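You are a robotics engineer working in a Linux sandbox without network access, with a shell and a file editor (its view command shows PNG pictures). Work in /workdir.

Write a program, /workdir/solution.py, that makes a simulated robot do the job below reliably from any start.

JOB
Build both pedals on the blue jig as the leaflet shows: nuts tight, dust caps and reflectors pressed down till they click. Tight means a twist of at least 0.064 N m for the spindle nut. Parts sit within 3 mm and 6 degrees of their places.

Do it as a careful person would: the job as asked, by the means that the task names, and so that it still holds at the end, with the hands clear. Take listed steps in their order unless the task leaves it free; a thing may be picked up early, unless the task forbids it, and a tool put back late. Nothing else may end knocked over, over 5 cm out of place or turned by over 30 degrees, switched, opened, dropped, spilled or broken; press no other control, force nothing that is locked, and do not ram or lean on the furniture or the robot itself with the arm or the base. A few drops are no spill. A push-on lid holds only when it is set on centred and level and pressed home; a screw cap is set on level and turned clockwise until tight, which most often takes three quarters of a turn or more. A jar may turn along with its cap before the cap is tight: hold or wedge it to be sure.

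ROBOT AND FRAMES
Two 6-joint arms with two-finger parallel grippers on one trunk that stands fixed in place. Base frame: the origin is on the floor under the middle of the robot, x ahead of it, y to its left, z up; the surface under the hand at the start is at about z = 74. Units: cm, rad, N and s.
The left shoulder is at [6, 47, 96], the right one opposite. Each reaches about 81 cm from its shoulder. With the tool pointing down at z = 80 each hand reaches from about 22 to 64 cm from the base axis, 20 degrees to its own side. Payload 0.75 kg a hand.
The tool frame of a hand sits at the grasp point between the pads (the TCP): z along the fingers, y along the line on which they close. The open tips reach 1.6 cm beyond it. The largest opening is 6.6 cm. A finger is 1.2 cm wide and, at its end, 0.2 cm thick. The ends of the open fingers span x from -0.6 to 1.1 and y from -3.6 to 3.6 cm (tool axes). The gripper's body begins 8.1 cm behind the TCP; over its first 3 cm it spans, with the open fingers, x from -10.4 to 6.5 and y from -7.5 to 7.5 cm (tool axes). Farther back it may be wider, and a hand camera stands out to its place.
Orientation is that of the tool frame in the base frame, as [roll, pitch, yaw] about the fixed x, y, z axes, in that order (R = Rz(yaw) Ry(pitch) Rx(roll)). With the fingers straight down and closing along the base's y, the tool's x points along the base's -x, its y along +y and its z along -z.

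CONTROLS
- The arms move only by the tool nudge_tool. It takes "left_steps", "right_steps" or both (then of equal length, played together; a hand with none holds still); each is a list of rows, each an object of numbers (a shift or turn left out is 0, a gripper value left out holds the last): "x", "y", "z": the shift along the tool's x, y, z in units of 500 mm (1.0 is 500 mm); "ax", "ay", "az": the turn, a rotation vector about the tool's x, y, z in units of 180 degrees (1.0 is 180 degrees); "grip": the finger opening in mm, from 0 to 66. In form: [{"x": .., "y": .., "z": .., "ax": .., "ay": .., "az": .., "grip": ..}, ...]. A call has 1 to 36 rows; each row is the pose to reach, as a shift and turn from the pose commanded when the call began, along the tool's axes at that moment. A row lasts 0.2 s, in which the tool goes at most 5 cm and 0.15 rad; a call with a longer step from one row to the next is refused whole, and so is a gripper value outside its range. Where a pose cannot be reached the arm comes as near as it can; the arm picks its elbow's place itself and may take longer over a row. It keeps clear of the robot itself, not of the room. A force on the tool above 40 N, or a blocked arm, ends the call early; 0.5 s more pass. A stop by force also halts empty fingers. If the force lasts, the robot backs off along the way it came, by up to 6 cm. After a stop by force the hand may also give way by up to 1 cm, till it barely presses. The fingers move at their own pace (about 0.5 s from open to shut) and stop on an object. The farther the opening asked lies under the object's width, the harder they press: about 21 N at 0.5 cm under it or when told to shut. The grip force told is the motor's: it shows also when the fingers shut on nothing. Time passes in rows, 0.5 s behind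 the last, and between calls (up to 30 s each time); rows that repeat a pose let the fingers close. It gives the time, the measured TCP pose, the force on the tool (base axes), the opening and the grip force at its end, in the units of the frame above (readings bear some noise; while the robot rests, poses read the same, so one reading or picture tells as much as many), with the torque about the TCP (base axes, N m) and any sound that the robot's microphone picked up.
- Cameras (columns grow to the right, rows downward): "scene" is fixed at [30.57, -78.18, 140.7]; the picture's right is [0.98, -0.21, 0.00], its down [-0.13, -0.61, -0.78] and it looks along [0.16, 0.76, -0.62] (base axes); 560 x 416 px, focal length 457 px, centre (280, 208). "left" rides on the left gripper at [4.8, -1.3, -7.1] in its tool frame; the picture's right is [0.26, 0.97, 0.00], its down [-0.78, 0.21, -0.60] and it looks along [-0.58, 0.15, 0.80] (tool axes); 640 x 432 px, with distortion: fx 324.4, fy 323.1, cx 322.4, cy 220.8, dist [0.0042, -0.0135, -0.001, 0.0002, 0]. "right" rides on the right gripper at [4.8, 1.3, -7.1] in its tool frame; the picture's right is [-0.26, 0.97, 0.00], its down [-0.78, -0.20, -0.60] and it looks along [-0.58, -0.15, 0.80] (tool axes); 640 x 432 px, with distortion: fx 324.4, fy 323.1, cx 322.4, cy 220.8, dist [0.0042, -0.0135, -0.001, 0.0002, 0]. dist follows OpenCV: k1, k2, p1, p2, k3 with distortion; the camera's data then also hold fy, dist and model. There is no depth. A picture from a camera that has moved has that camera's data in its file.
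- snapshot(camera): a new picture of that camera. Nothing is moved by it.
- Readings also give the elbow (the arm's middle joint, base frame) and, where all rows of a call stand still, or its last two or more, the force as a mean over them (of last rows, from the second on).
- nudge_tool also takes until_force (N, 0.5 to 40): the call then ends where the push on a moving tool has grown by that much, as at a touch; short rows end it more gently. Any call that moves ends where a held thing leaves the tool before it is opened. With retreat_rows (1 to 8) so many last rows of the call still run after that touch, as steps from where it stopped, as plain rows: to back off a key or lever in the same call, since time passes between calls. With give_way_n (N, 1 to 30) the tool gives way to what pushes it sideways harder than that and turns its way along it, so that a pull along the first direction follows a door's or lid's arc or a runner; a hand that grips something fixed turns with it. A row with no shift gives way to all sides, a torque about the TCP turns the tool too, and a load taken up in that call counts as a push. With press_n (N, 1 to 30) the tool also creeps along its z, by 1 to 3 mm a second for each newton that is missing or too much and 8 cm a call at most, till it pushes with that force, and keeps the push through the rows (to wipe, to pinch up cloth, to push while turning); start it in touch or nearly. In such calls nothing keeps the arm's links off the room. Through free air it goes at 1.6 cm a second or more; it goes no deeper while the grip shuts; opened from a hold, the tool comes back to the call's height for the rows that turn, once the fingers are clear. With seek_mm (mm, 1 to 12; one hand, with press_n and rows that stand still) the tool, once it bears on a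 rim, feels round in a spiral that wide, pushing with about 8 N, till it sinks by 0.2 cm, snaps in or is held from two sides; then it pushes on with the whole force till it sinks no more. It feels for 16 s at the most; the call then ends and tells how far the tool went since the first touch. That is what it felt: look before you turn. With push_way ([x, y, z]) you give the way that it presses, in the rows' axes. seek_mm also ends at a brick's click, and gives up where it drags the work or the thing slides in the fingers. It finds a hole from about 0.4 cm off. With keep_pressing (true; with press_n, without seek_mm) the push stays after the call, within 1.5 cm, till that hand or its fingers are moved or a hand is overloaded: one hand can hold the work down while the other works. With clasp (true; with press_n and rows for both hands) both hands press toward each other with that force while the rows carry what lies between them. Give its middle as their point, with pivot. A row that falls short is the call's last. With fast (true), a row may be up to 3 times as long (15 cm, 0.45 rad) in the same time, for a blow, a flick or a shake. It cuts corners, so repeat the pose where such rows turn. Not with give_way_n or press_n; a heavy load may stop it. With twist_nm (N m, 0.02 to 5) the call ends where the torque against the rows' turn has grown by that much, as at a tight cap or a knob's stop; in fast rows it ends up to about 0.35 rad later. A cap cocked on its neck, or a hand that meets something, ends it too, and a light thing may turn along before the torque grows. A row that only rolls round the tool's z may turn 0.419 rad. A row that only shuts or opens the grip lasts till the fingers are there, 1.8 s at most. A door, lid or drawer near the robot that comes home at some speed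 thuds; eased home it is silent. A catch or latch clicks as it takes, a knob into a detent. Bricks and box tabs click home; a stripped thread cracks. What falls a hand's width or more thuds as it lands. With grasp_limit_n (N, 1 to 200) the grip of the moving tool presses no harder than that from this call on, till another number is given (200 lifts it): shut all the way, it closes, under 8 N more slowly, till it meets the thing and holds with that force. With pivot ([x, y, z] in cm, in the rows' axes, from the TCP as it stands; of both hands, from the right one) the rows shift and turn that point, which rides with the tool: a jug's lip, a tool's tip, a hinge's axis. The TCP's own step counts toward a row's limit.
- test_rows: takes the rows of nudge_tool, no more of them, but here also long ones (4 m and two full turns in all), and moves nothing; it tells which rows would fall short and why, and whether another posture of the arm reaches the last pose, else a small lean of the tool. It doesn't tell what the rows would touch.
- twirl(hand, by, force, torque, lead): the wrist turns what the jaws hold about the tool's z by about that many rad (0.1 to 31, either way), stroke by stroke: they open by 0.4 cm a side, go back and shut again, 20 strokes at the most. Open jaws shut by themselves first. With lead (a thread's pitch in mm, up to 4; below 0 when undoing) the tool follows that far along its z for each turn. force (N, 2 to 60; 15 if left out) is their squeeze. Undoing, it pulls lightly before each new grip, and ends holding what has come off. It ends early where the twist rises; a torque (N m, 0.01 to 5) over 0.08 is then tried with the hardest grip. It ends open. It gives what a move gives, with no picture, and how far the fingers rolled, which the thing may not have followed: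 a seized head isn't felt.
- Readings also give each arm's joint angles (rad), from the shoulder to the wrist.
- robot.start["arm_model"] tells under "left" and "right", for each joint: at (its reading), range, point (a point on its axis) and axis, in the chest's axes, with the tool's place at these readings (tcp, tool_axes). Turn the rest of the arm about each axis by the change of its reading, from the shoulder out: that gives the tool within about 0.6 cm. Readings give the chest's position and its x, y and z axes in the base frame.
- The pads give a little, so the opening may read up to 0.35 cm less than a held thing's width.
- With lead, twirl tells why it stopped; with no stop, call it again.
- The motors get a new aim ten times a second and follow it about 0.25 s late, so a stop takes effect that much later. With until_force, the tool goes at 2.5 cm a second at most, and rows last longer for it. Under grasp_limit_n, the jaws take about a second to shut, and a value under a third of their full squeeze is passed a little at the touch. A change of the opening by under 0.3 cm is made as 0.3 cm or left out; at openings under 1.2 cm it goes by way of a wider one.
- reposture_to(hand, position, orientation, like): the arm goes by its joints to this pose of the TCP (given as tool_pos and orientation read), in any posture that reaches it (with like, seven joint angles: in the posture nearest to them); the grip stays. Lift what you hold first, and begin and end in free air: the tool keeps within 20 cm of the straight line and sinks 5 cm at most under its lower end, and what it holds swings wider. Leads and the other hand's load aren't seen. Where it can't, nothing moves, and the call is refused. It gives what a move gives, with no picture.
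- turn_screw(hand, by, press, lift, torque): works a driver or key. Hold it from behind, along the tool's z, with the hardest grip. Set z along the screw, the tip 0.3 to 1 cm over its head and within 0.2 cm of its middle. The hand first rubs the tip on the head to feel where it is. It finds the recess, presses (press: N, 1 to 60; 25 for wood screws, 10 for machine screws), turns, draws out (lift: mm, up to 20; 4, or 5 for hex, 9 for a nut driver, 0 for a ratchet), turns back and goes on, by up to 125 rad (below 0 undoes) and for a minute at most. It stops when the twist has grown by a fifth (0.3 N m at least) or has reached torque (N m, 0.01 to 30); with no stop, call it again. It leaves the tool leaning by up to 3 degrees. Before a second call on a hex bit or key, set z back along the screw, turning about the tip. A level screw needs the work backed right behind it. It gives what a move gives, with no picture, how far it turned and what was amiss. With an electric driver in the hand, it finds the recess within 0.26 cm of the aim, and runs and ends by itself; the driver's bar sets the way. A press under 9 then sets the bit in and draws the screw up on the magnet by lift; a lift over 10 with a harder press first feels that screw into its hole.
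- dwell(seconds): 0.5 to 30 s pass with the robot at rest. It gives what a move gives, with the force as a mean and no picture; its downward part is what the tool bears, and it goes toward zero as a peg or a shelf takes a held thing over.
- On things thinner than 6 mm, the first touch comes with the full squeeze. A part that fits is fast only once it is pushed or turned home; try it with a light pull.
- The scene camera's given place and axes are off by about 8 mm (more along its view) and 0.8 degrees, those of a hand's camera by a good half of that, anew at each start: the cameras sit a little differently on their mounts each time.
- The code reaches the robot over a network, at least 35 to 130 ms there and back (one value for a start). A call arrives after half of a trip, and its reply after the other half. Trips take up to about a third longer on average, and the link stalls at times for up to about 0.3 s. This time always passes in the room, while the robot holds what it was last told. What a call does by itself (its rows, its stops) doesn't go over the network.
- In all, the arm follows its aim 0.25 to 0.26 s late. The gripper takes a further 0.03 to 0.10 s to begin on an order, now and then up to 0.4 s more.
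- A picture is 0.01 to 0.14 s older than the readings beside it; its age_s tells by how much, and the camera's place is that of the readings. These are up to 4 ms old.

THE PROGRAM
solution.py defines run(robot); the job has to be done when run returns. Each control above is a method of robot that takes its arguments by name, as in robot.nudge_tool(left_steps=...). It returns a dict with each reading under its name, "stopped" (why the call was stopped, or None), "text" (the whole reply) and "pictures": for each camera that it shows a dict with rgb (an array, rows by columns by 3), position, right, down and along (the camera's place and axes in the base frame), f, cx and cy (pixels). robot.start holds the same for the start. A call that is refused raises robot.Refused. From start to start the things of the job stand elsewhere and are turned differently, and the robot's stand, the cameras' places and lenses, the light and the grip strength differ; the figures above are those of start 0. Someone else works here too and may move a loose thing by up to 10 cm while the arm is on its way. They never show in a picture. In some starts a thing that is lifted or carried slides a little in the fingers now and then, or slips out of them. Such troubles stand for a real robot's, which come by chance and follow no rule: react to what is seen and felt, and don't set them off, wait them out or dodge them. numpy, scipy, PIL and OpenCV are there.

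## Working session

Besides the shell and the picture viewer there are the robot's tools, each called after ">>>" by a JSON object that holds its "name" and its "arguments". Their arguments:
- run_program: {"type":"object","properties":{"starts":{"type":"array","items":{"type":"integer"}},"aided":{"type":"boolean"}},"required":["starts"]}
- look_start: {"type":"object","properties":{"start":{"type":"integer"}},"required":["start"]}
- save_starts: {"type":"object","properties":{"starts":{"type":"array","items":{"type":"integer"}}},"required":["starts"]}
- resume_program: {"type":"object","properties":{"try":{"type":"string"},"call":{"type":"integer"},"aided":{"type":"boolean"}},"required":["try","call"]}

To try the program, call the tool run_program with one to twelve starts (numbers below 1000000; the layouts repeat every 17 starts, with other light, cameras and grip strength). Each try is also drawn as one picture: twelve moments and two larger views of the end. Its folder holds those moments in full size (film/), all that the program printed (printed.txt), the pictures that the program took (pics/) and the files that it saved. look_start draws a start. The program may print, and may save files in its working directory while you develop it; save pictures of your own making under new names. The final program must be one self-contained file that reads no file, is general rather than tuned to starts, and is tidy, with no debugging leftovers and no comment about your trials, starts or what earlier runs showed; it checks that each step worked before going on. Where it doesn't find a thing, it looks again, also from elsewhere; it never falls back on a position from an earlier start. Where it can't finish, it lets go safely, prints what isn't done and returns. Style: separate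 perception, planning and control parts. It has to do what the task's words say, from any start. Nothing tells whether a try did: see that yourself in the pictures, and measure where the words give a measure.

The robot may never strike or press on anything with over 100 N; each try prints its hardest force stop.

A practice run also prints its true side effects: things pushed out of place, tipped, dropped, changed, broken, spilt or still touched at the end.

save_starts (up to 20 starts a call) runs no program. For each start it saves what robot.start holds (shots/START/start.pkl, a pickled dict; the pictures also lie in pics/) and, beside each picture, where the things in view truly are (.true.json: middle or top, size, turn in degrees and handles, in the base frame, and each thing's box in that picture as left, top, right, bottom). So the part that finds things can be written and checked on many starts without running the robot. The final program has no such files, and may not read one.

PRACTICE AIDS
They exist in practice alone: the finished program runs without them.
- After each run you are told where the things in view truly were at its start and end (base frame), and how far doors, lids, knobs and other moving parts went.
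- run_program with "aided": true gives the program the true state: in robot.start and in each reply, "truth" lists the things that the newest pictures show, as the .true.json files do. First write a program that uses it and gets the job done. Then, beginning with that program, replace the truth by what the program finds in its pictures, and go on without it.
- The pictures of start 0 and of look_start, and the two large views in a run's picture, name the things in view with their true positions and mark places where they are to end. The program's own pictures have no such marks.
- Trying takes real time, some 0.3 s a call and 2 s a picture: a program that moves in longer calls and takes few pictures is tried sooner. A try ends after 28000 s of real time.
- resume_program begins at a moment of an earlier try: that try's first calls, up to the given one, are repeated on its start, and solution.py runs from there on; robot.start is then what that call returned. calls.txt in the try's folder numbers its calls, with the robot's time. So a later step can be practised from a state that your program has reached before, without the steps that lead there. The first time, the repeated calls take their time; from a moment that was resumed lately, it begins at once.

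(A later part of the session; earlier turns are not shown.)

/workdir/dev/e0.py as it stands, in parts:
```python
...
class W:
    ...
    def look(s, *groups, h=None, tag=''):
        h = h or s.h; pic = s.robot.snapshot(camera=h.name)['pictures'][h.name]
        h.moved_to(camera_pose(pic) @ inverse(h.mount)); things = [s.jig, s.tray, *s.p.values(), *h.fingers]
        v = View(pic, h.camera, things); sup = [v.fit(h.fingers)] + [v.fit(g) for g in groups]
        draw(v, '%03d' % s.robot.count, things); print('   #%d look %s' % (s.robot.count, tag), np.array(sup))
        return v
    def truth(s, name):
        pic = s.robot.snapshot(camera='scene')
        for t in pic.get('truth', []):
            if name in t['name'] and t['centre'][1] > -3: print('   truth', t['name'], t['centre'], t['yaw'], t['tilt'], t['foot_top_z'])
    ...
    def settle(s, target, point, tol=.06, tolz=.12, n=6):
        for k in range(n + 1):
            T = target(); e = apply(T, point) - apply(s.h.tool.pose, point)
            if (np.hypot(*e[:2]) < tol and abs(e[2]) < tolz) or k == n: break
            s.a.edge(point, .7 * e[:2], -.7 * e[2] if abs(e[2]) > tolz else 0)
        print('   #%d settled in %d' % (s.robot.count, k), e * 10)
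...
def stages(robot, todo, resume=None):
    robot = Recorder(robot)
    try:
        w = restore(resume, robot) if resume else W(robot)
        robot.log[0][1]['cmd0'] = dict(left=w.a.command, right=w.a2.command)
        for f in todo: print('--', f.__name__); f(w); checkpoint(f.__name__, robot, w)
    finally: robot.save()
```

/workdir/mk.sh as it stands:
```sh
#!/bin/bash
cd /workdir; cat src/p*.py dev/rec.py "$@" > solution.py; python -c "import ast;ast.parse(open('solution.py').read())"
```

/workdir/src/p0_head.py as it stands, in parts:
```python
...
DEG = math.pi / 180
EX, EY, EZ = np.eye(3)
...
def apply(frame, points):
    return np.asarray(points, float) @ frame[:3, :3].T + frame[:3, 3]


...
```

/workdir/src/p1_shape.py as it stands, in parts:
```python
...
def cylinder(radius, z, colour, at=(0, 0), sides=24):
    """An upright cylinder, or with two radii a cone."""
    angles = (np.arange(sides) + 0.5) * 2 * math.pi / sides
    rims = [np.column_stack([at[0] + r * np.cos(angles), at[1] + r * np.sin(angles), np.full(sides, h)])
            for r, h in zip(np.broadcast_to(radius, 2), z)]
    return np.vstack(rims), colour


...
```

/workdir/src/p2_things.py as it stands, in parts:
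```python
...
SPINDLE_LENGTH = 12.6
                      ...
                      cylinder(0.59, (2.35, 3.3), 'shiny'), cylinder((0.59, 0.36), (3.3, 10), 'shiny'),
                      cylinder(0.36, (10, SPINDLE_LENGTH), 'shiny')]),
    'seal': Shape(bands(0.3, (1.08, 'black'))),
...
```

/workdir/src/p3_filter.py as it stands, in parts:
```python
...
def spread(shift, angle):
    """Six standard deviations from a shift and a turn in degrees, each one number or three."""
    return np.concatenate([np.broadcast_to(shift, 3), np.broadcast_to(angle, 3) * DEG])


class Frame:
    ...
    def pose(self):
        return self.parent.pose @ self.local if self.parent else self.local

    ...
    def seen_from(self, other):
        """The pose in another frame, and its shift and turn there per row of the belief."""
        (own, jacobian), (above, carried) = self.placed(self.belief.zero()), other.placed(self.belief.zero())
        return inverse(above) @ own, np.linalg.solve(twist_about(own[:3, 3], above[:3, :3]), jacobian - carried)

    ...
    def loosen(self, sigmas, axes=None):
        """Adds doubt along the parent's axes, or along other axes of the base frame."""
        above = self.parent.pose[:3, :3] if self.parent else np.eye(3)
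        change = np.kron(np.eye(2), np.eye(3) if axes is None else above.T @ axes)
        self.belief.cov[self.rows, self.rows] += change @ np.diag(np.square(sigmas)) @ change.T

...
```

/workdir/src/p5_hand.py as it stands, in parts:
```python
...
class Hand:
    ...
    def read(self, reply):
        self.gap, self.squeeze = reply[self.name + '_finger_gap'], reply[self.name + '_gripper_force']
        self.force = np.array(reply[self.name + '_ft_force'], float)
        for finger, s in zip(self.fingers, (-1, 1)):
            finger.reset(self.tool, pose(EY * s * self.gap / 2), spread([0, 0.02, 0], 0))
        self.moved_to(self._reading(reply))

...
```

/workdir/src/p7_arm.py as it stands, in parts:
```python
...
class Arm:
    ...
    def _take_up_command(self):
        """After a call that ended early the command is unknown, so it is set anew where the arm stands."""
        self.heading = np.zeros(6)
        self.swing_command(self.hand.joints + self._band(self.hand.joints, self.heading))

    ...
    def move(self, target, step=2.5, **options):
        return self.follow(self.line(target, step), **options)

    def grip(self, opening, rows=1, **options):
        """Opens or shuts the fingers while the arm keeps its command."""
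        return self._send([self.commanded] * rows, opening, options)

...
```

```bash
cd /workdir; cat dev/rec.py dev/e0.py dev/e1.py dev/e2.py dev/vs.py
```

```text
# ---- development only ----
import pickle, time, sys, types, os
class Recorder:
    def __init__(s, robot, first=0): s.r, s.start, s.Refused, s.log, s.first = robot, robot.start, robot.Refused, [('start', {}, robot.start)], first
    def __getattr__(s, name):
        if name.startswith('__'): raise AttributeError(name)
        def call(**kw):
            out = getattr(s.r, name)(**kw); s.log.append((name, kw, out))
            if out.get('stopped'): print('   #%d STOP %s' % (s.count, out['stopped']))
            for k in out:
                if 'sound' in k or 'hear' in k or 'reach' in k or 'microphone' in k: print('   #%d %s: %s' % (s.count, k, out[k]))
            return out
        return call
    @property
    def count(s): return s.first + len(s.log) - 1
    def save(s): s.log[0][1]['first'] = s.first; pickle.dump(s.log, open('rec.pkl', 'wb'))
np.set_printoptions(suppress=True, precision=2, linewidth=200)
class _P(pickle.Pickler):
    def persistent_id(s, o):
        if isinstance(o, Recorder): return 'robot'
        if isinstance(o, type) and globals().get(o.__name__) is o and o.__module__ == Belief.__module__: return 'class ' + o.__name__
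        for k, v in SHAPES.items():
            if o is v: return 'shape ' + k
def checkpoint(name, robot, state):
    with open(f'ck_{name}.pkl', 'wb') as f: pickle.dump(robot.count, f); _P(f).dump(state)
    print(f'== checkpoint {name} call {robot.count}')
def restore(path, robot):
    class U(pickle.Unpickler):
        def persistent_load(s, k): return robot if k == 'robot' else globals()[k[6:]] if k.startswith('class') else SHAPES[k[6:]]
    with open(path, 'rb') as f:
        n = pickle.load(f)
        if robot is not None: robot.first = n
        return U(f).load()
def draw(view, name, wire=()):
    sc = 2; im = cv2.resize(((view.rgb / 255.) ** 0.75 * 255).astype(np.uint8), None, fx=sc, fy=sc, interpolation=cv2.INTER_CUBIC); zero = view.belief.zero()
    for o in view.outlines(list(wire), zero, 4.0) if wire else []:
        for p in view._motion(o, zero)[0]: cv2.circle(im, tuple((((p + .5) * sc - .5) * 16).astype(int).tolist()), 12, (0, 255, 255), -1, cv2.LINE_AA, 4)
    os.makedirs('v', exist_ok=True); cv2.imwrite(f'v/{name}.jpg', im[..., ::-1])
def tool_axes(azimuth, tilt, roll=math.pi): return rz(azimuth) @ ry(math.pi - tilt) @ rz(roll)
def tray_pose(truth, s):
    names = {'dust seal': (0, -8.7), 'inner bearing': (0, -2.9), 'outer bearing': (0, 2.9), 'spindle washer': (0, 8.7), 'pedal spindle': (15.2, -8.7)}
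    A, B = [], []
    for t in truth:
        if t['name'] in names and t['centre'][1] * s > 0: A.append(np.array(names[t['name']]) * [1, s]); B.append(t['centre'][:2])
    A, B = np.array(A), np.array(B); a, b = A - A.mean(0), B - B.mean(0)
    R = rz(math.atan2(np.sum(a[:, 0] * b[:, 1] - a[:, 1] * b[:, 0]), np.sum(a * b)))
    return pose(np.r_[B.mean(0) - R[:2, :2] @ A.mean(0), 75.4], R)
class W:
    def __init__(s, robot):
        s.robot = robot; b = s.belief = Belief(); truth = robot.start['truth']
        s.h = Hand(b, 'left', robot.start); s.a = Arm(robot, s.h); s.h2 = Hand(b, 'right', robot.start); s.a2 = Arm(robot, s.h2)
        s.jig = Thing(b, 'jig', jig_shape(), None, pose([54, 1, TABLE]), spread([.5, .5, .01], [.01, .01, .5]))
        s.tray = Thing(b, 'tray', tray_shape(1), None, tray_pose(truth, 1), spread([.5, .5, .01], [.01, .01, 2]))
        s.p = {}
        for n, at in TRAY_PLACES.items():
            R = rz({'nut': 30, 'reflector 1': 90, 'reflector 2': 90}.get(n, 0) * DEG)
            s.p[n] = Thing(b, n, SHAPES[n.strip(' 12')], s.tray, pose(at, R), spread([.06, .06, .02], [.5, .5, 2]))
        s.p['body'] = Thing(b, 'body', SHAPES['body'], None, pose([50.5, 46.3, TABLE], rz(-74 * DEG)), spread([.5, .5, .01], [.1, .1, 3]))
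        s.p['cap'] = Thing(b, 'cap', SHAPES['cap'], None, pose([40.9, 16.4, TABLE]), spread([.5, .5, .01], [.1, .1, 3]))
    def look(s, *groups, h=None, tag=''):
        h = h or s.h; pic = s.robot.snapshot(camera=h.name)['pictures'][h.name]
        h.moved_to(camera_pose(pic) @ inverse(h.mount)); things = [s.jig, s.tray, *s.p.values(), *h.fingers]
        v = View(pic, h.camera, things); sup = [v.fit(h.fingers)] + [v.fit(g) for g in groups]
        draw(v, '%03d' % s.robot.count, things); print('   #%d look %s' % (s.robot.count, tag), np.array(sup))
        return v
    def truth(s, name):
        pic = s.robot.snapshot(camera='scene')
        for t in pic.get('truth', []):
            if name in t['name'] and t['centre'][1] > -3: print('   truth', t['name'], t['centre'], t['yaw'], t['tilt'], t['foot_top_z'])
    def az(s, p, d=20): return math.atan2(p[1] - s.h.shoulder[1], p[0] - s.h.shoulder[0]) + d * DEG * s.h.side
    def settle(s, target, point, tol=.06, tolz=.12, n=6):
        for k in range(n + 1):
            T = target(); e = apply(T, point) - apply(s.h.tool.pose, point)
            if (np.hypot(*e[:2]) < tol and abs(e[2]) < tolz) or k == n: break
            s.a.edge(point, .7 * e[:2], -.7 * e[2] if abs(e[2]) > tolz else 0)
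        print('   #%d settled in %d' % (s.robot.count, k), e * 10)
    def lower(s, part, frame, at, floor, press=1.1, n=14, wig=.15):
        for k in range(n):
            loc = part.seen_from(frame)[0][:3, 3] - at; point = part.local[:3, 3]; e = -frame.pose[:3, :3] @ loc; pr = s.a.pressing(point)
            print('   #%d lower' % s.robot.count, loc * 10, 'press %.1f' % (pr * 10), s.h.force)
            if loc[2] < floor: return True
            s.a.edge(point, .7 * e[:2], np.clip(press - pr, 0, .3), wig if pr > press - .15 else 0)
    def pick(s, part, at, G, axes, opening, groups, force=None, up=4):
        h, a = s.h, s.a
        def target(dz=0): return pose(apply(part.pose, at) - axes @ G + [0, 0, dz], axes)
        s.go(target(up + 3), grip=opening); s.look(*groups)
        a.move(target(up / 2 + .5)); s.look(*groups)
        a.move(target(.5), step=1); a.move(target(), step=.5); s.settle(target, G, .08, .08); s.look(*groups); s.settle(target, G, .08, .08)
        a.grip(0, 2, **({'grasp_limit_n': force} if force else {})); print('   gap', h.gap, h.squeeze)
        part.loosen(spread([.05, .1, .03], 1.5), rz(math.atan2(axes[1, 2], axes[0, 2]))); part.attach(h.tool)
        loc, J = part.seen_from(h.tool); pt = loc[:3, :3] @ at
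        s.belief.observe(J[1] - (skew(pt) @ J[3:])[1], -apply(loc, at)[1], .02)
        s.look([part]); print('   in hand', apply(part.local, at), part.doubt(h.tool))
    def go(s, T, z=96, grip=None):
        h, a = s.h, s.a
        if h.tool.position[2] < z - 1: a.move(shifted(h.tool.pose, [0, 0, z - h.tool.position[2]]))
        up = shifted(T, [0, 0, max(0, z - T[2, 3])]); assert h.reaches(up) and h.reaches(T), (h.joints_for(up), h.joints_for(T))
        a.follow(a.arc(h.joints_for(up)), grip=grip)
        if up[2, 3] > T[2, 3]: a.move(T)
    def upright(s, part, at, yaw):
        return s.carry(part, pose(at, rz(yaw)))
    def carry(s, part, goal, dz=0):
        """tool pose that puts the part at goal"""
        return shifted(goal @ inverse(inverse(s.h.tool.pose) @ part.pose), [0, 0, dz])
def stages(robot, todo, resume=None):
    robot = Recorder(robot)
    try:
        w = restore(resume, robot) if resume else W(robot)
        robot.log[0][1]['cmd0'] = dict(left=w.a.command, right=w.a2.command)
        for f in todo: print('--', f.__name__); f(w); checkpoint(f.__name__, robot, w)
    finally: robot.save()
def survey(w):
    h, a = w.h, w.a; c = apply(w.tray.pose, [7, 0, 0])
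    T = pose([c[0] - 5, c[1], 98], tool_axes(w.az(c), 33 * DEG)); w.go(T, grip=3.0)
    g = [w.tray] + [w.p[n] for n in TRAY_PLACES]
    w.look(g, [w.p['body']], [w.p['cap']])
    c = np.array([52, 8, 94]); a.move(pose(c, tool_axes(w.az(c), 33 * DEG))); w.look([w.jig], g, [w.p['cap']])
    c = np.array([54, 6, 84]); a.move(pose(c, tool_axes(w.az(c), 33 * DEG))); w.look([w.jig])
    c = np.array([50, 12, 86]); w.go(pose(c, tool_axes(w.az(c, 0), 20 * DEG, 0))); w.look([w.jig], g)
    print(w.jig.position, w.tray.position, h.links.offsets / DEG)
def spindle(w):
    h, a, part = w.h, w.a, w.p['spindle']
    w.pick(part, np.array([0, 0, 4.2]), np.array([.2, 0, .6]), tool_axes(w.az(part.position, -5), 35 * DEG, 0), 3.0, [[w.tray, part, w.p['nut']]], up=2)
    a.move(shifted(h.tool.pose, [0, 0, 3.5]), step=.6); w.look([part, w.tray]); w.truth('pedal spindle'); print(part.pose[:3, 2:].T)
    tgt = lambda z: w.upright(part, apply(w.jig.pose, [0, SOCKET_Y, z]), 0)
    a.move(tgt(JIG_TOP + 2)); w.look([part, w.jig]); a.move(tgt(JIG_TOP + .7), step=.7); w.look([part, w.jig])
    foot = lambda: apply(part.local, [0, 0, 0])
    w.settle(lambda: tgt(JIG_TOP + .3), foot()); w.look([part, w.jig]); w.settle(lambda: tgt(JIG_TOP + .3), foot()); w.truth('pedal spindle'); print(part.pose[:3, 2:].T)
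def spindle_in(w):
    h, a, part = w.h, w.a, w.p['spindle']
    tgt = lambda z: w.upright(part, apply(w.jig.pose, [0, SOCKET_Y, z]), 0)
    for z in (2.8, 2.4, 2, 1.6, 1.2, .8, .4):
        a.move(tgt(z), step=.2, free=False); print(z, part.seen_from(w.jig)[0][:3, 3], h.force)
    w.look([w.jig]); w.truth('pedal spindle')
    a.move(tgt(1.05), step=.3); part.attach(w.jig); a.grip(3); w.truth('pedal spindle')
    part.reset(w.jig, pose([0, SOCKET_Y, 1.05]), spread([.05, .05, .2], [1.5, 1.5, 3])); w.look([w.jig, part]); print(part.local[:3, 2:].T)
    a.move(h.tool.pose @ pose([0, 0, -5])); w.look([w.jig, part]); print(part.local[:3, 2:].T)
def run(robot): stages(robot, [survey, spindle, spindle_in])
def ring_top(w, name, short, mid, force):
    h, a, part, sp, body = w.h, w.a, w.p[name], w.p['spindle'], w.p['body']; G = np.array([.12, 0, 1.2])
    w.pick(part, np.array([0, 0, mid]), G, tool_axes(w.az(part.position, 40), 33 * DEG), 3.0, [[w.tray] + [w.p[n] for n in ('washer', 'outer bearing', 'nut') if w.p[n].parent is w.tray]], force, up=2)
    a.move(shifted(h.tool.pose, [0, 0, 2.5]), step=.6); w.look([part]); w.truth(short); print(part.pose[:3, 2:].T)
    R = tool_axes(w.az(sp.position, 20), 33 * DEG); c = lambda: apply(part.local, [0, 0, 0])
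    tgt = lambda z: pose(apply(sp.pose, [0, 0, z]) - R @ c(), R)
    w.go(shifted(tgt(15), [2, 0, 0]), z=93); w.look([w.jig, sp, body], [part]); a.move(tgt(13.3), step=.5); w.look([w.jig, sp, body], [part])
    w.settle(lambda: tgt(13.1), c(), .06, .3); w.look([w.jig, sp, body], [part]); w.truth(short); print(part.pose[:3, 2:].T, part.doubt(sp))
def ring_down(w, name, short, seat):
    h, a, part, sp, body = w.h, w.a, w.p[name], w.p['spindle'], w.p['body']
    ok = w.lower(part, sp, [0, 0, 12.6], -.6); w.look([w.jig, sp, body], [part]); w.truth(short)
    if ok:
        a.grip(2.6); w.truth(short); part.reset(sp, pose([0, 0, seat]), spread([.03, .03, .3], 2)); w.look([w.jig, body, sp], [part]); print(part.local[:3, 2:].T)
        a.move(shifted(h.tool.pose, [0, 0, 3])); w.look([w.jig, sp, body], [part])
def outer(w): ring_top(w, 'outer bearing', 'outer', .25, 15)
def outer_on(w): ring_down(w, 'outer bearing', 'outer', 11)
def washer(w): ring_top(w, 'washer', 'washer', .1, 15)
def washer_on(w): ring_down(w, 'washer', 'washer', 11.5)
def run(robot): stages(robot, [outer, outer_on, washer, washer_on], '/workdir/runs/020_start7/ck_body_on.pkl')
"""vs.py RUN cols scale name[:x,y,w,h] ...   (crop in picture px; 'r' prefix = raw picture)"""
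import sys, cv2, numpy as np, glob
import os
if os.path.exists('/workdir/tmp/a.png'): os.remove('/workdir/tmp/a.png')
run = sorted(glob.glob(f'/workdir/runs/{sys.argv[1]}*'))[-1]; cols, sc = int(sys.argv[2]), float(sys.argv[3]); ims = []; crop = None
import pickle
def raw(i, L=[]):
    if not L: L += pickle.load(open(f'{run}/rec.pkl', 'rb'))
    first = L[0][1].get('first', 0); return list(L[i - first][2]['pictures'].values())[0]['rgb'][..., ::-1]
for a in sys.argv[4:]:
    n, *c = a.split(':'); crop = list(map(int, c[0].split(','))) if c and c[0] else None if c else crop
    if n[0] == 'r':
        im = raw(int(n[1:])); im = ((im / 255.) ** .7 * 255).astype(np.uint8); k = 1
    else: im = cv2.imread(f'{run}/v/{int(n):03d}.jpg'); k = 2
    if crop: x, y, w, h = crop; im = im[y * k:(y + h) * k, x * k:(x + w) * k]
    im = cv2.resize(im, None, fx=sc / k, fy=sc / k, interpolation=cv2.INTER_CUBIC if sc > k else cv2.INTER_AREA)
    cv2.putText(im, n, (3, 13), 0, .45, (0, 255, 255), 1, 16); ims.append(im)
h, w = max(i.shape[0] for i in ims), max(i.shape[1] for i in ims)
W = np.zeros((h * ((len(ims) + cols - 1) // cols), w * cols, 3), np.uint8)
for j, im in enumerate(ims): W[j // cols * h:j // cols * h + im.shape[0], j % cols * w:j % cols * w + im.shape[1]] = im
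cv2.imwrite('/workdir/tmp/a.png', W)
```

View /workdir/start0/pics/000_scene.png

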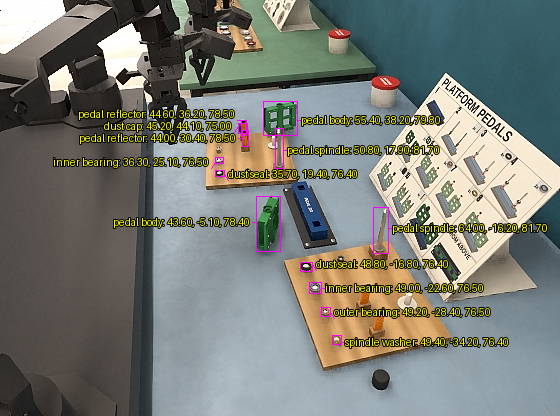

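```bash
cd /workdir; ls runs/021_start7 runs/021_start7/v runs/020_start7/v; cat runs/021_start7/printed.txt | head -80; cat dev/lib.py
```

```text
runs/020_start7/v:
225.jpg
230.jpg
232.jpg
236.jpg

runs/021_start7:
calls.txt
ck_outer.pkl
ck_outer_on.pkl
ck_washer.pkl
ck_washer_on.pkl
film
film.png
pics
printed.txt
rec.pkl
solution.py
v

runs/021_start7/v:
240.jpg
242.jpg
248.jpg
256.jpg
258.jpg
263.jpg
265.jpg
269.jpg
283.jpg
287.jpg
289.jpg
293.jpg
295.jpg
304.jpg
307.jpg
309.jpg
314.jpg
316.jpg
319.jpg
335.jpg
-- outer
   #240 look  [0.96 0.83]
   #242 look  [0.96 0.88]
   #247 settled in 3 [-0.17  0.61 -0.21]
   #248 look  [0.96 0.84]
   #254 settled in 6 [0.85 1.69 0.36]
   gap 1.48 12.3
   #256 look  [0.93 0.87]
   in hand [0.12 0.01 1.32] [0.02 0.01 0.04 0.03 0.02 0.03]
   #258 look  [0.93 0.67]
   truth outer bearing [50.2, 29.7, 79.1] -89.0 3 [78.8, 79.4]
[[ 0.02  0.01  1.  ]
 [50.28 29.66 78.98]]
   #263 look  [0.86 0.82 0.77]
   #265 look  [0.79 0.83 0.78]
   #268 settled in 3 [ 0.35 -0.29  0.82]
   #269 look  [0.82 0.82 0.79]
   truth outer bearing [53.9, 7.6, 88.1] -127.0 3 [87.8, 88.4]
[[ 0.02 -0.03  1.  ]
 [53.94  7.57 88.01]] [0.02 0.02 0.05 0.02 0.02 0.04]
== checkpoint outer call 270
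-- outer_on
   #270 lower [-1.53 -1.22  3.23] press -1.8 [-1.9  1.9  0. ]
   #271 lower [0.38 0.4  2.5 ] press 0.3 [-1.8  1.3  1.7]
   #272 lower [ 1.29 -0.87  2.76] press 3.6 [-1.5  1.1  3.3]
   #273 lower [ 2.53 -0.85  2.64] press 7.0 [ 0.7 -0.4  4.9]
   #274 lower [ 2.96 -0.33  2.35] press 10.7 [ 0.3 -1.4  7.5]
   #275 lower [-0.12  0.47 -0.09] press 9.5 [-3.2  1.3  8.2]
   #276 lower [-0.34  0.48 -1.71] press 9.2 [-3.2  2.4  8.2]
   #277 lower [ 1.32  0.11 -1.72] press 10.8 [0.6 0.  7.4]
   #278 lower [ 0.08  0.01 -3.63] press 9.4 [ 1.7 -0.8  8. ]
   #279 lower [ 0.27 -0.09 -3.73] press 10.9 [ 1.2 -1.4  8. ]
   #280 lower [-0.63  0.28 -4.37] press 10.5 [-0.1  1.   8.4]
   #281 lower [ 0.59 -0.3  -4.8 ] press 10.3 [ 0.7 -0.7  7.3]
   #282 lower [-0.46  0.22 -6.65] press 9.4 [ 0.9 -1.7  6.7]
   #283 look  [0.8  0.8  0.23]
   truth outer bearing [53.8, 7.6, 88.0] -127.0 6 [87.7, 88.4]
   truth outer bearing [53.7, 7.3, 87.4] -91.0 87 [86.5, 88.2]
   #287 look  [0.85 0.76 0.  ]
[[ 0.  0.  1.]
 [ 0.  0. 11.]]
   #289 look  [0.87 0.79 0.  ]
== checkpoint outer_on call 289
-- washer
   #293 look  [0.97 0.9 ]
   #295 look  [0.97 0.91]
   #303 settled in 6 [-0.3  -0.02 -0.1 ]
   #304 look  [0.97 0.83]
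   #305 settled in 1 [-0.02  0.09  0.11]
   gap 1.48 12.6
   #307 look  [0.94 0.8 ]
   in hand [0.27 0.02 1.29] [0.02 0.01 0.04 0.03 0.03 0.03]
   #309 look  [0.95 0.67]
   truth spindle washer [50.9, 35.5, 79.0] -96.0 3 [78.8, 79.1]
[[ 0.02  0.02  1.  ]
 [51.01 35.51 78.83]]
   #314 look  [0.83 0.71 0.92]
   #316 look  [0.8  0.8  0.79]
   #318 settled in 2 [-0.19 -0.21 -2.21]
   #319 look  [0.82 0.81 0.76]
   truth spindle washer [53.9, 7.6, 88.6] -142.0 3 [88.5, 88.7]
[[ 0.01 -0.    1.  ]
 [54.    7.54 88.37]] [0.01 0.02 0.05 0.02 0.02 0.04]
== checkpoint washer call 320
-- washer_on
   #320 lower [-1.08 -1.44  6.91] press 1.0 [ 4.9 -4.5 -1.8]
   #321 lower [ 0.95 -0.04  6.99] press 0.9 [ 1.2 -0.5  1.7]
   #322 lower [ 1.14 -0.46  4.71] press 1.9 [ 0.8 -1.6  1.8]
   #323 lower [-1.14 -0.7   1.72] press 2.3 [0.9 0.9 3.3]
   #324 lower [-0.84 -1.26  1.47] press 4.9 [ 0.2 -0.8  3.2]
   #325 lower [ 0.77 -2.06  1.26] press 7.8 [ 0.  -0.8  5.2]
   #326 lower [ 1.71 -1.57  0.82] press 11.1 [ 0.  -0.7  7.8]
   #327 lower [-0.82  0.72 -2.35] press 8.8 [ 0.2 -0.9  6.3]
   #328 lower [-0.42  0.38 -2.42] press 10.5 [-0.2  0.   6.7]
   #329 lower [ 0.4  -0.48 -2.61] press 10.6 [-1.3  0.4  8.6]
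   #330 lower [ 0.6  -0.39 -3.01] press 10.8 [ 0.6 -1.3  6.9]
   #331 lower [-0.01  0.41 -3.59] press 10.7 [-1.1  0.   6.3]
   #332 lower [-0.23  0.06 -4.47] press 10.0 [ 1.6 -1.6  6.3]
   #333 lower [ 0.59 -0.   -4.89] press 10.5 [ 0.8 -1.1  8.1]
   #335 look  [0.8  0.64 0.09]
import sys, pickle, json, glob, time
for _f in sorted(glob.glob('/workdir/src/p*.py')): exec(compile(open(_f).read(), _f, 'exec'))
np.set_printoptions(suppress=True, precision=3, linewidth=200)
def given(pic): return pose(pic['position'], Rotation.from_matrix(np.column_stack([pic['right'], pic['down'], pic['along']])).as_matrix())
def shots_of(run):
    L = pickle.load(open(f'/workdir/runs/{run}/log.pkl', 'rb'))
    return [dict(e, pic=e['pictures'][e['side']]) for e in L if 'p' in e]
def overlay(view, outlines=None, delta=None, scale=2, crop=None, wire=()):
    delta = view.belief.zero() if delta is None else delta
    im = cv2.resize(((view.rgb / 255.) ** 0.75 * 255).astype(np.uint8), None, fx=scale, fy=scale, interpolation=cv2.INTER_CUBIC)
    for t in wire:
        cam = view.camera.placed(delta)[0]; loc = inverse(cam) @ t.placed(delta)[0]
        for e in t.shape.visible_edges(inverse(loc)[:3, 3]):
            P = apply(loc, t.shape.points[t.shape.ends[e]]); P = P[0] + np.linspace(0, 1, 12)[:, None] * (P[1] - P[0]); P = P[P[:, 2] > 1]
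            if len(P) > 1: cv2.polylines(im, [(((view.project(P) + .5) * scale - .5).clip(-9000, 9000) * 16).astype(np.int32)], False, (0, 255, 255), 1, cv2.LINE_AA, 4)
    for o in outlines or []:
        px = view._motion(o, delta)[0]
        for p, s, r in zip(px, o.strengths, o.residuals):
            c = (0, 255, 0) if s > .25 and abs(r) < .7 else (255, 255, 0) if s > .25 and abs(r) < 1.5 else (255, 0, 255) if s > .25 else (255, 0, 0)
            cv2.circle(im, tuple((((p + .5) * scale - .5) * 16).astype(int).tolist()), 16, c, -1, cv2.LINE_AA, 4)
    if crop: x, y, w, h = crop; im = im[y * scale:(y + h) * scale, x * scale:(x + w) * scale]
    return im
def sheet(ims, cols, out='/workdir/tmp/a.png', labels=None):
    h, w = max(i.shape[0] for i in ims), max(i.shape[1] for i in ims)
    W = np.zeros((h * ((len(ims) + cols - 1) // cols), w * cols, 3), np.uint8)
    for j, im in enumerate(ims):
        im = np.ascontiguousarray(im)
        if labels: cv2.putText(im, str(labels[j]), (4, 14), cv2.FONT_HERSHEY_SIMPLEX, .45, (255, 255, 0), 1, cv2.LINE_AA)
        W[j // cols * h:j // cols * h + im.shape[0], j % cols * w:j % cols * w + im.shape[1]] = im
    cv2.imwrite(out, W[..., ::-1])
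```

```bash
cd /workdir; python dev/vs.py 021 3 3 r263:220,130,200,170 r265 r269 263 265 269; python - <<'E'
import cv2
a=cv2.imread('/workdir/tmp/a.png'); print(a.shape)
E
```

```text
(1020, 1800, 3)
```

View /workdir/tmp/a.png

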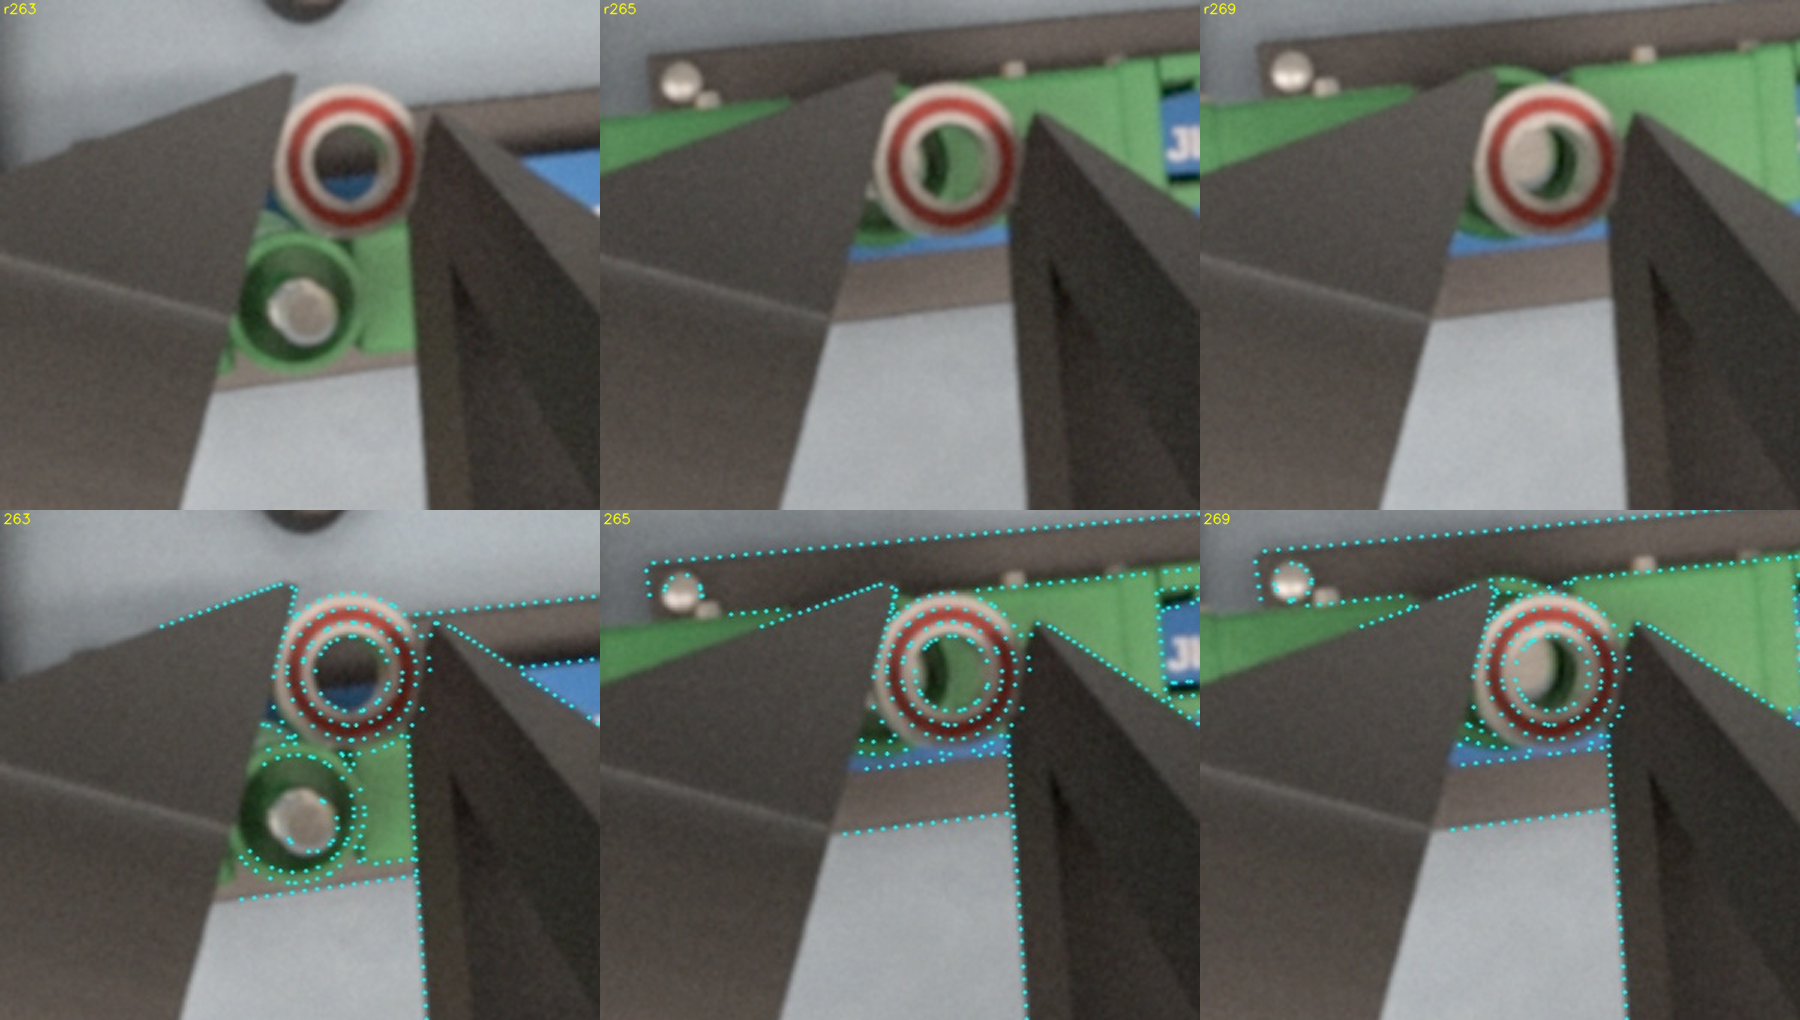

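```bash
cd /workdir; python - <<'E'
import re
p='src/p2_things.py'; s=open(p).read()
s=s.replace("""cylinder(0.36, (10, SPINDLE_LENGTH), 'shiny')]),""","""cylinder(0.36, (10, 11.4), 'shiny'), cylinder(0.36, (11.4, SPINDLE_LENGTH), 'steel')]),""")
open(p,'w').write(s)
E
cat > dev/e3.py <<'E'
def see(w, part, tag=''):
    sp, body = w.p['spindle'], w.p['body']
    sp.loosen(spread(0, [.2, .2, 0])); part.loosen(spread(.02, 1.5))
    w.look([w.jig, sp, body], [part], tag=tag); loc = part.seen_from(sp)[0]
    print('     rel mm', (loc[:3, 3] - [0, 0, 12.6]) * 10, 'tilt', loc[:2, 2] / DEG, 'F', w.h.force)
def seek(w):
    h, a, part, sp, body = w.h, w.a, w.p['outer bearing'], w.p['spindle'], w.p['body']
    a.grip(0, 2, grasp_limit_n=200); print(h.gap, h.squeeze)
    R = h.tool.pose[:3, :3]; c = lambda: apply(part.local, [0, 0, 0])
    for off, mm, n in (((0, 0), 3, 3), ((.15, 0), 4, 3), ((0, .15), 4, 3), ((-.15, 0), 6, 3), ((0, -.15), 6, 3)):
        tgt = lambda z: pose(apply(sp.pose, [*off, z]) - R @ c(), R)
        a.move(tgt(13.5), step=.5); see(w, part); a.move(tgt(13), step=.3); w.settle(lambda: tgt(12.9), c(), .06, .3); see(w, part, 'before')
        t0 = a.reply['clock']
        r = w.robot.nudge_tool(left_steps=[{}], press_n=n, seek_mm=mm, push_way=(a.command[:3, :3].T @ -EZ).tolist()); h.read(r)
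        print(r['text'][:600], r['clock'] - t0); see(w, part, 'after'); w.truth('outer')
        a._take_up_command()
def run(robot): stages(robot, [seek], '/workdir/runs/021_start7/ck_outer.pkl')
E
./mk.sh dev/e0.py dev/e3.py; sed -n 265,275p runs/021_start7/calls.txt | cut -c1-150
```

```text
265 305.9 s snapshot
266 307.2 s nudge_tool
267 308.0 s nudge_tool
268 308.8 s nudge_tool
269 308.8 s snapshot
270 309.3 s snapshot
271 310.1 s nudge_tool
272 310.9 s nudge_tool
273 311.7 s nudge_tool
274 312.4 s nudge_tool
275 314.4 s nudge_tool
```

>>> {"name": "resume_program", "arguments": {"try": "021_start7", "call": 270, "aided": true}}

```text
start 7: the program ran to its end; ended at 436 s after 65 calls; force stops 0; side effects: pd outer is still touched; picture: runs/022_start7/film.png
truly, at the start (base frame, cm): pedal spindle middle [63.8, 16.9, 81.7], turned -97.0 degrees; dust seal middle [48.7, 18.7, 76.4], turned -97.0 degrees; inner bearing middle [49.4, 24.5, 76.5], turned -97.0 degrees; pedal body middle [50.5, 46.3, 78.4], turned -74.0 degrees; outer bearing middle [50.1, 30.3, 76.5], turned -97.0 degrees; spindle washer middle [50.8, 36.0, 76.4], turned -97.0 degrees; pedal spindle middle [65.9, -14.3, 81.7], turned -91.0 degrees; dust seal middle [50.7, -14.1, 76.4], turned -91.0 degrees; inner bearing middle [50.6, -19.9, 76.5], turned -91.0 degrees; pedal body middle [55.3, -40.2, 78.4], turned 56.0 degrees; outer bearing middle [50.5, -25.7, 76.5], turned -91.0 degrees; spindle washer middle [50.5, -31.5, 76.4], turned -91.0 degrees; spindle nut middle [55.9, 17.9, 76.6], turned -97.0 degrees; dust cap middle [40.9, 16.4, 75.0], turned -35.0 degrees; pedal reflector middle [57.3, 29.6, 78.5], turned -97.0 degrees; pedal reflector middle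 [58.0, 35.4, 78.5], turned -97.0 degrees
truly, at the end (base frame, cm): pedal spindle middle [54.1, 8.0, 81.5], turned -87.0 degrees; pedal body middle [54.2, 8.0, 82.3], turned -86.0 degrees; outer bearing middle [54.8, 7.9, 88.1], turned -128.0 degrees; spindle washer middle [50.8, 35.9, 76.4], turned -97.0 degrees; pedal spindle middle [65.9, -14.3, 81.7], turned -91.0 degrees; dust seal middle [50.7, -14.1, 76.4], turned -91.0 degrees; inner bearing middle [50.6, -19.9, 76.5], turned -91.0 degrees; pedal body middle [55.3, -40.2, 78.4], turned 56.0 degrees; outer bearing middle [50.5, -25.7, 76.5], turned -91.0 degrees; spindle washer middle [50.5, -31.5, 76.4], turned -91.0 degrees; spindle nut middle [56.0, 17.8, 76.6], turned -97.0 degrees; dust cap middle [40.9, 16.4, 75.0], turned -35.0 degrees; pedal reflector middle [57.3, 29.5, 78.5], turned -97.0 degrees; pedal reflector middle [58.0, 35.3, 78.5], turned -97.0 degrees; spindle nut middle [57.9, -14.2, 76.6], turned -91.0 degrees; dust cap middle [61.4, 5.1, 75.0], turned -65.0 degrees
 -10.73, 100.31]
right_orientation: [-3.129, -0.014, -3.138]
right_ft_force: [0.0, -0.3, -0.3]
right_mean force: [0.01, 0.0, -0.02]
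right_torque: [-0.01, 0.02, -0.01]
right_finger_gap: 6.59
right_gripper_force: 0.1
right_joint angles:  19.5
   #305 look after [0.66 0.71 0.93]
     rel mm [  6.43 -13.13  -4.07] tilt [-2.19  2.65] F [ 2.7 -1.6  5.1]
   truth outer bearing [54.7, 6.5, 87.7] -127.0 1 [87.4, 88.0]
   #309 look  [0.91 0.77 0.86]
     rel mm [-4.47 -0.53  3.1 ] tilt [-0.74  0.76] F [ 4.8 -5.4 -1.2]
   #316 settled in 6 [ 0.14 -1.59  0.77]
   #317 look before [0.86 0.77 0.85]
     rel mm [-2.94 -0.17  1.97] tilt [-0.88  0.8 ] F [ 0.3  0.2 -1.5]
clock: 406.1
left_tool_pos: [54.38, 7.77, 88.86]
left_orientation: [-3.111, -0.58, -0.388]
left_ft_force: [-6.0, 4.7, 3.7]
left_mean force: [-0.38, 0.38, 4.68]
left_torque: [-0.03, -0.05, 0.03]
left_finger_gap: 1.44
left_gripper_force: 33.2
left_joint angles: [0.754, 0.693, 0.0, 1.206, -0.344, 0.733, -2.569]
left_elbow: [23.3, 30.71, 115.3]
right_tool_pos: [33.57, -10.73, 100.31]
right_orientation: [-3.129, -0.014, -3.138]
right_ft_force: [-0.1, -0.2, -0.3]
right_mean force: [0.01, 0.03, 0.04]
right_torque: [0.01, 0.03, -0.03]
right_finger_gap: 6.59
right_gripper_force: 0.0
right_joint angles: 19.30000000000001
   #319 look after [0.65 0.64 0.93]
     rel mm [ 6.56 -6.62  0.29] tilt [-2.6   1.77] F [-6.   4.7  3.7]
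   truth outer bearing [54.8, 7.1, 88.1] -128.0 1 [87.8, 88.4]
   #323 look  [0.77 0.72 0.85]
     rel mm [-2.37 -1.    5.25] tilt [-1.2  1.1] F [ 2.4 -3.6 -1.6]
   #330 settled in 6 [ 1.04 -0.17  2.28]
   #331 look before [0.78 0.69 0.83]
     rel mm [-2.3  -2.75  0.39] tilt [-1.3   0.81] F [ 2.9 -2.7 -1.8]
clock: 434.5
left_tool_pos: [54.31, 8.53, 88.87]
left_orientation: [-3.106, -0.578, -0.394]
left_ft_force: [-3.8, 3.7, 2.8]
left_mean force: [0.4, -0.24, 4.48]
left_torque: [-0.01, -0.03, 0.0]
left_finger_gap: 1.44
left_gripper_force: 32.9
left_joint angles: [0.744, 0.672, 0.0, 1.244, -0.34, 0.714, -2.583]
left_elbow: [23.22, 31.2, 115.8]
right_tool_pos: [33.57, -10.73, 100.31]
right_orientation: [-3.129, -0.014, -3.138]
right_ft_force: [0.1, -0.2, -0.2]
right_mean force: [-0.06, -0.02, 0.0]
right_torque: [0.01, 0.02, -0.03]
right_finger_gap: 6.59
right_gripper_force: 0.1
right_joint angles: [ 19.0
   #333 look after [0.7  0.65 0.92]
     rel mm [ 4.37 -1.84  0.13] tilt [-2.69  1.18] F [-3.8  3.7  2.8]
   truth outer bearing [54.8, 7.9, 88.1] -128.0 0 [87.8, 88.4]
== checkpoint seek call 335
```

```bash
cd /workdir; grep -v '^left_\|^right_' runs/022_start7/printed.txt; python - <<'E'
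import pickle
L=pickle.load(open('runs/022_start7/rec.pkl','rb'))
for n,kw,o in L:
    if 'seek_mm' in kw: print(o['text'][780:], '\n---')
E
python dev/vs.py 022 5 1.8 $(ls runs/022_start7/v | sed 's/.jpg//' | sed 's/^/r/' | sed '1s/$/:220,110,200,170/')
```

```text
-- seek
1.44 32.5
   #273 look  [0.82 0.83 0.84]
     rel mm [-1.06 -2.08 10.88] tilt [ 0.45 -1.49] F [-0.2  0.4 -3. ]
   #280 settled in 6 [ 0.71 -0.87  1.84]
   #281 look before [0.86 0.82 0.83]
     rel mm [-1.55 -0.61  0.85] tilt [ 0.41 -1.27] F [ 0.7 -0.5  1.7]
clock: 336.2
   #283 look after [0.76 0.76 0.9 ]
     rel mm [-0.38 -2.48  0.13] tilt [-0.55 -1.84] F [ 2.1 -2.3  7.2]
   truth outer bearing [53.9, 7.7, 88.1] -127.0 1 [87.8, 88.3]
   #287 look  [0.85 0.77 0.83]
     rel mm [-3.1   2.06  1.3 ] tilt [ 0.13 -2.04] F [-0.4  0.8 -2.3]
   #291 settled in 3 [-0.37 -0.24  2.8 ]
   #292 look before [0.73 0.66 0.84]
     rel mm [-1.1  -0.83  0.05] tilt [-1.85 -0.77] F [-3.3  2.2  3.6]
   #293 STOP stopped in row 1 (left hand): it sank and bears again, or is held from two sides; the commanded pose is now the measured one
clock: 350.5
   #294 look after [0.67 0.62 0.92]
     rel mm [ 3.   -1.4  -8.69] tilt [-2.68  0.78] F [-1.4  0.2  1. ]
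   truth outer bearing [54.6, 7.5, 87.2] -128.0 1 [86.9, 87.5]
   #298 look  [0.73 0.75 0.85]
     rel mm [0.22 1.12 0.42] tilt [-1.21  0.54] F [ 0.7 -1.2 -1.8]
   #302 settled in 3 [-0.06 -0.59  0.2 ]
   #303 look before [0.78 0.8  0.84]
     rel mm [-0.49 -0.34  2.65] tilt [-0.83  0.42] F [ 0.3  0.6 -2.4]
clock: 377.2
   #305 look after [0.66 0.71 0.93]
     rel mm [  6.43 -13.13  -4.07] tilt [-2.19  2.65] F [ 2.7 -1.6  5.1]
   truth outer bearing [54.7, 6.5, 87.7] -127.0 1 [87.4, 88.0]
   #309 look  [0.91 0.77 0.86]
     rel mm [-4.47 -0.53  3.1 ] tilt [-0.74  0.76] F [ 4.8 -5.4 -1.2]
   #316 settled in 6 [ 0.14 -1.59  0.77]
   #317 look before [0.86 0.77 0.85]
     rel mm [-2.94 -0.17  1.97] tilt [-0.88  0.8 ] F [ 0.3  0.2 -1.5]
clock: 406.1
   #319 look after [0.65 0.64 0.93]
     rel mm [ 6.56 -6.62  0.29] tilt [-2.6   1.77] F [-6.   4.7  3.7]
   truth outer bearing [54.8, 7.1, 88.1] -128.0 1 [87.8, 88.4]
   #323 look  [0.77 0.72 0.85]
     rel mm [-2.37 -1.    5.25] tilt [-1.2  1.1] F [ 2.4 -3.6 -1.6]
   #330 settled in 6 [ 1.04 -0.17  2.28]
   #331 look before [0.78 0.69 0.83]
     rel mm [-2.3  -2.75  0.39] tilt [-1.3   0.81] F [ 2.9 -2.7 -1.8]
clock: 434.5
   #333 look after [0.7  0.65 0.92]
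     rel mm [ 4.37 -1.84  0.13] tilt [-2.69  1.18] F [-3.8  3.7  2.8]
   truth outer bearing [54.8, 7.9, 88.1] -128.0 0 [87.8, 88.4]
== checkpoint seek call 335
st touch: [-0.12, 0.19, -0.01]
chest position: [0.01, -0.01, 96.0]
chest axes: [[1.0, 0.0, 0.0001], [0.0, 1.0, 0.0], [-0.0001, 0.0, 1.0]] 
---
irst touch: [0.53, -0.18, -0.87]
chest position: [0.01, -0.01, 96.0]
chest axes: [[1.0, 0.0, 0.0001], [0.0, 1.0, 0.0], [-0.0001, 0.0, 1.0]]
stopped in row 1 (left hand): it sank and bears again, or is held from two sides; the commanded pose is now the measured one 
---
st touch: [0.24, -0.73, -0.4]
chest position: [0.01, -0.01, 96.0]
chest axes: [[1.0, 0.0, 0.0001], [0.0, 1.0, 0.0], [-0.0001, 0.0, 1.0]] 
---
rst touch: [0.64, -0.22, 0.03]
chest position: [0.01, -0.01, 96.0]
chest axes: [[1.0, 0.0, 0.0001], [0.0, 1.0, 0.0], [-0.0001, 0.0, 1.0]] 
---
t touch: [0.41, 0.83, 0.03]
chest position: [0.02, -0.01, 96.0]
chest axes: [[1.0, 0.0, 0.0001], [0.0, 1.0, 0.0], [-0.0001, 0.0, 1.0]] 
---
```

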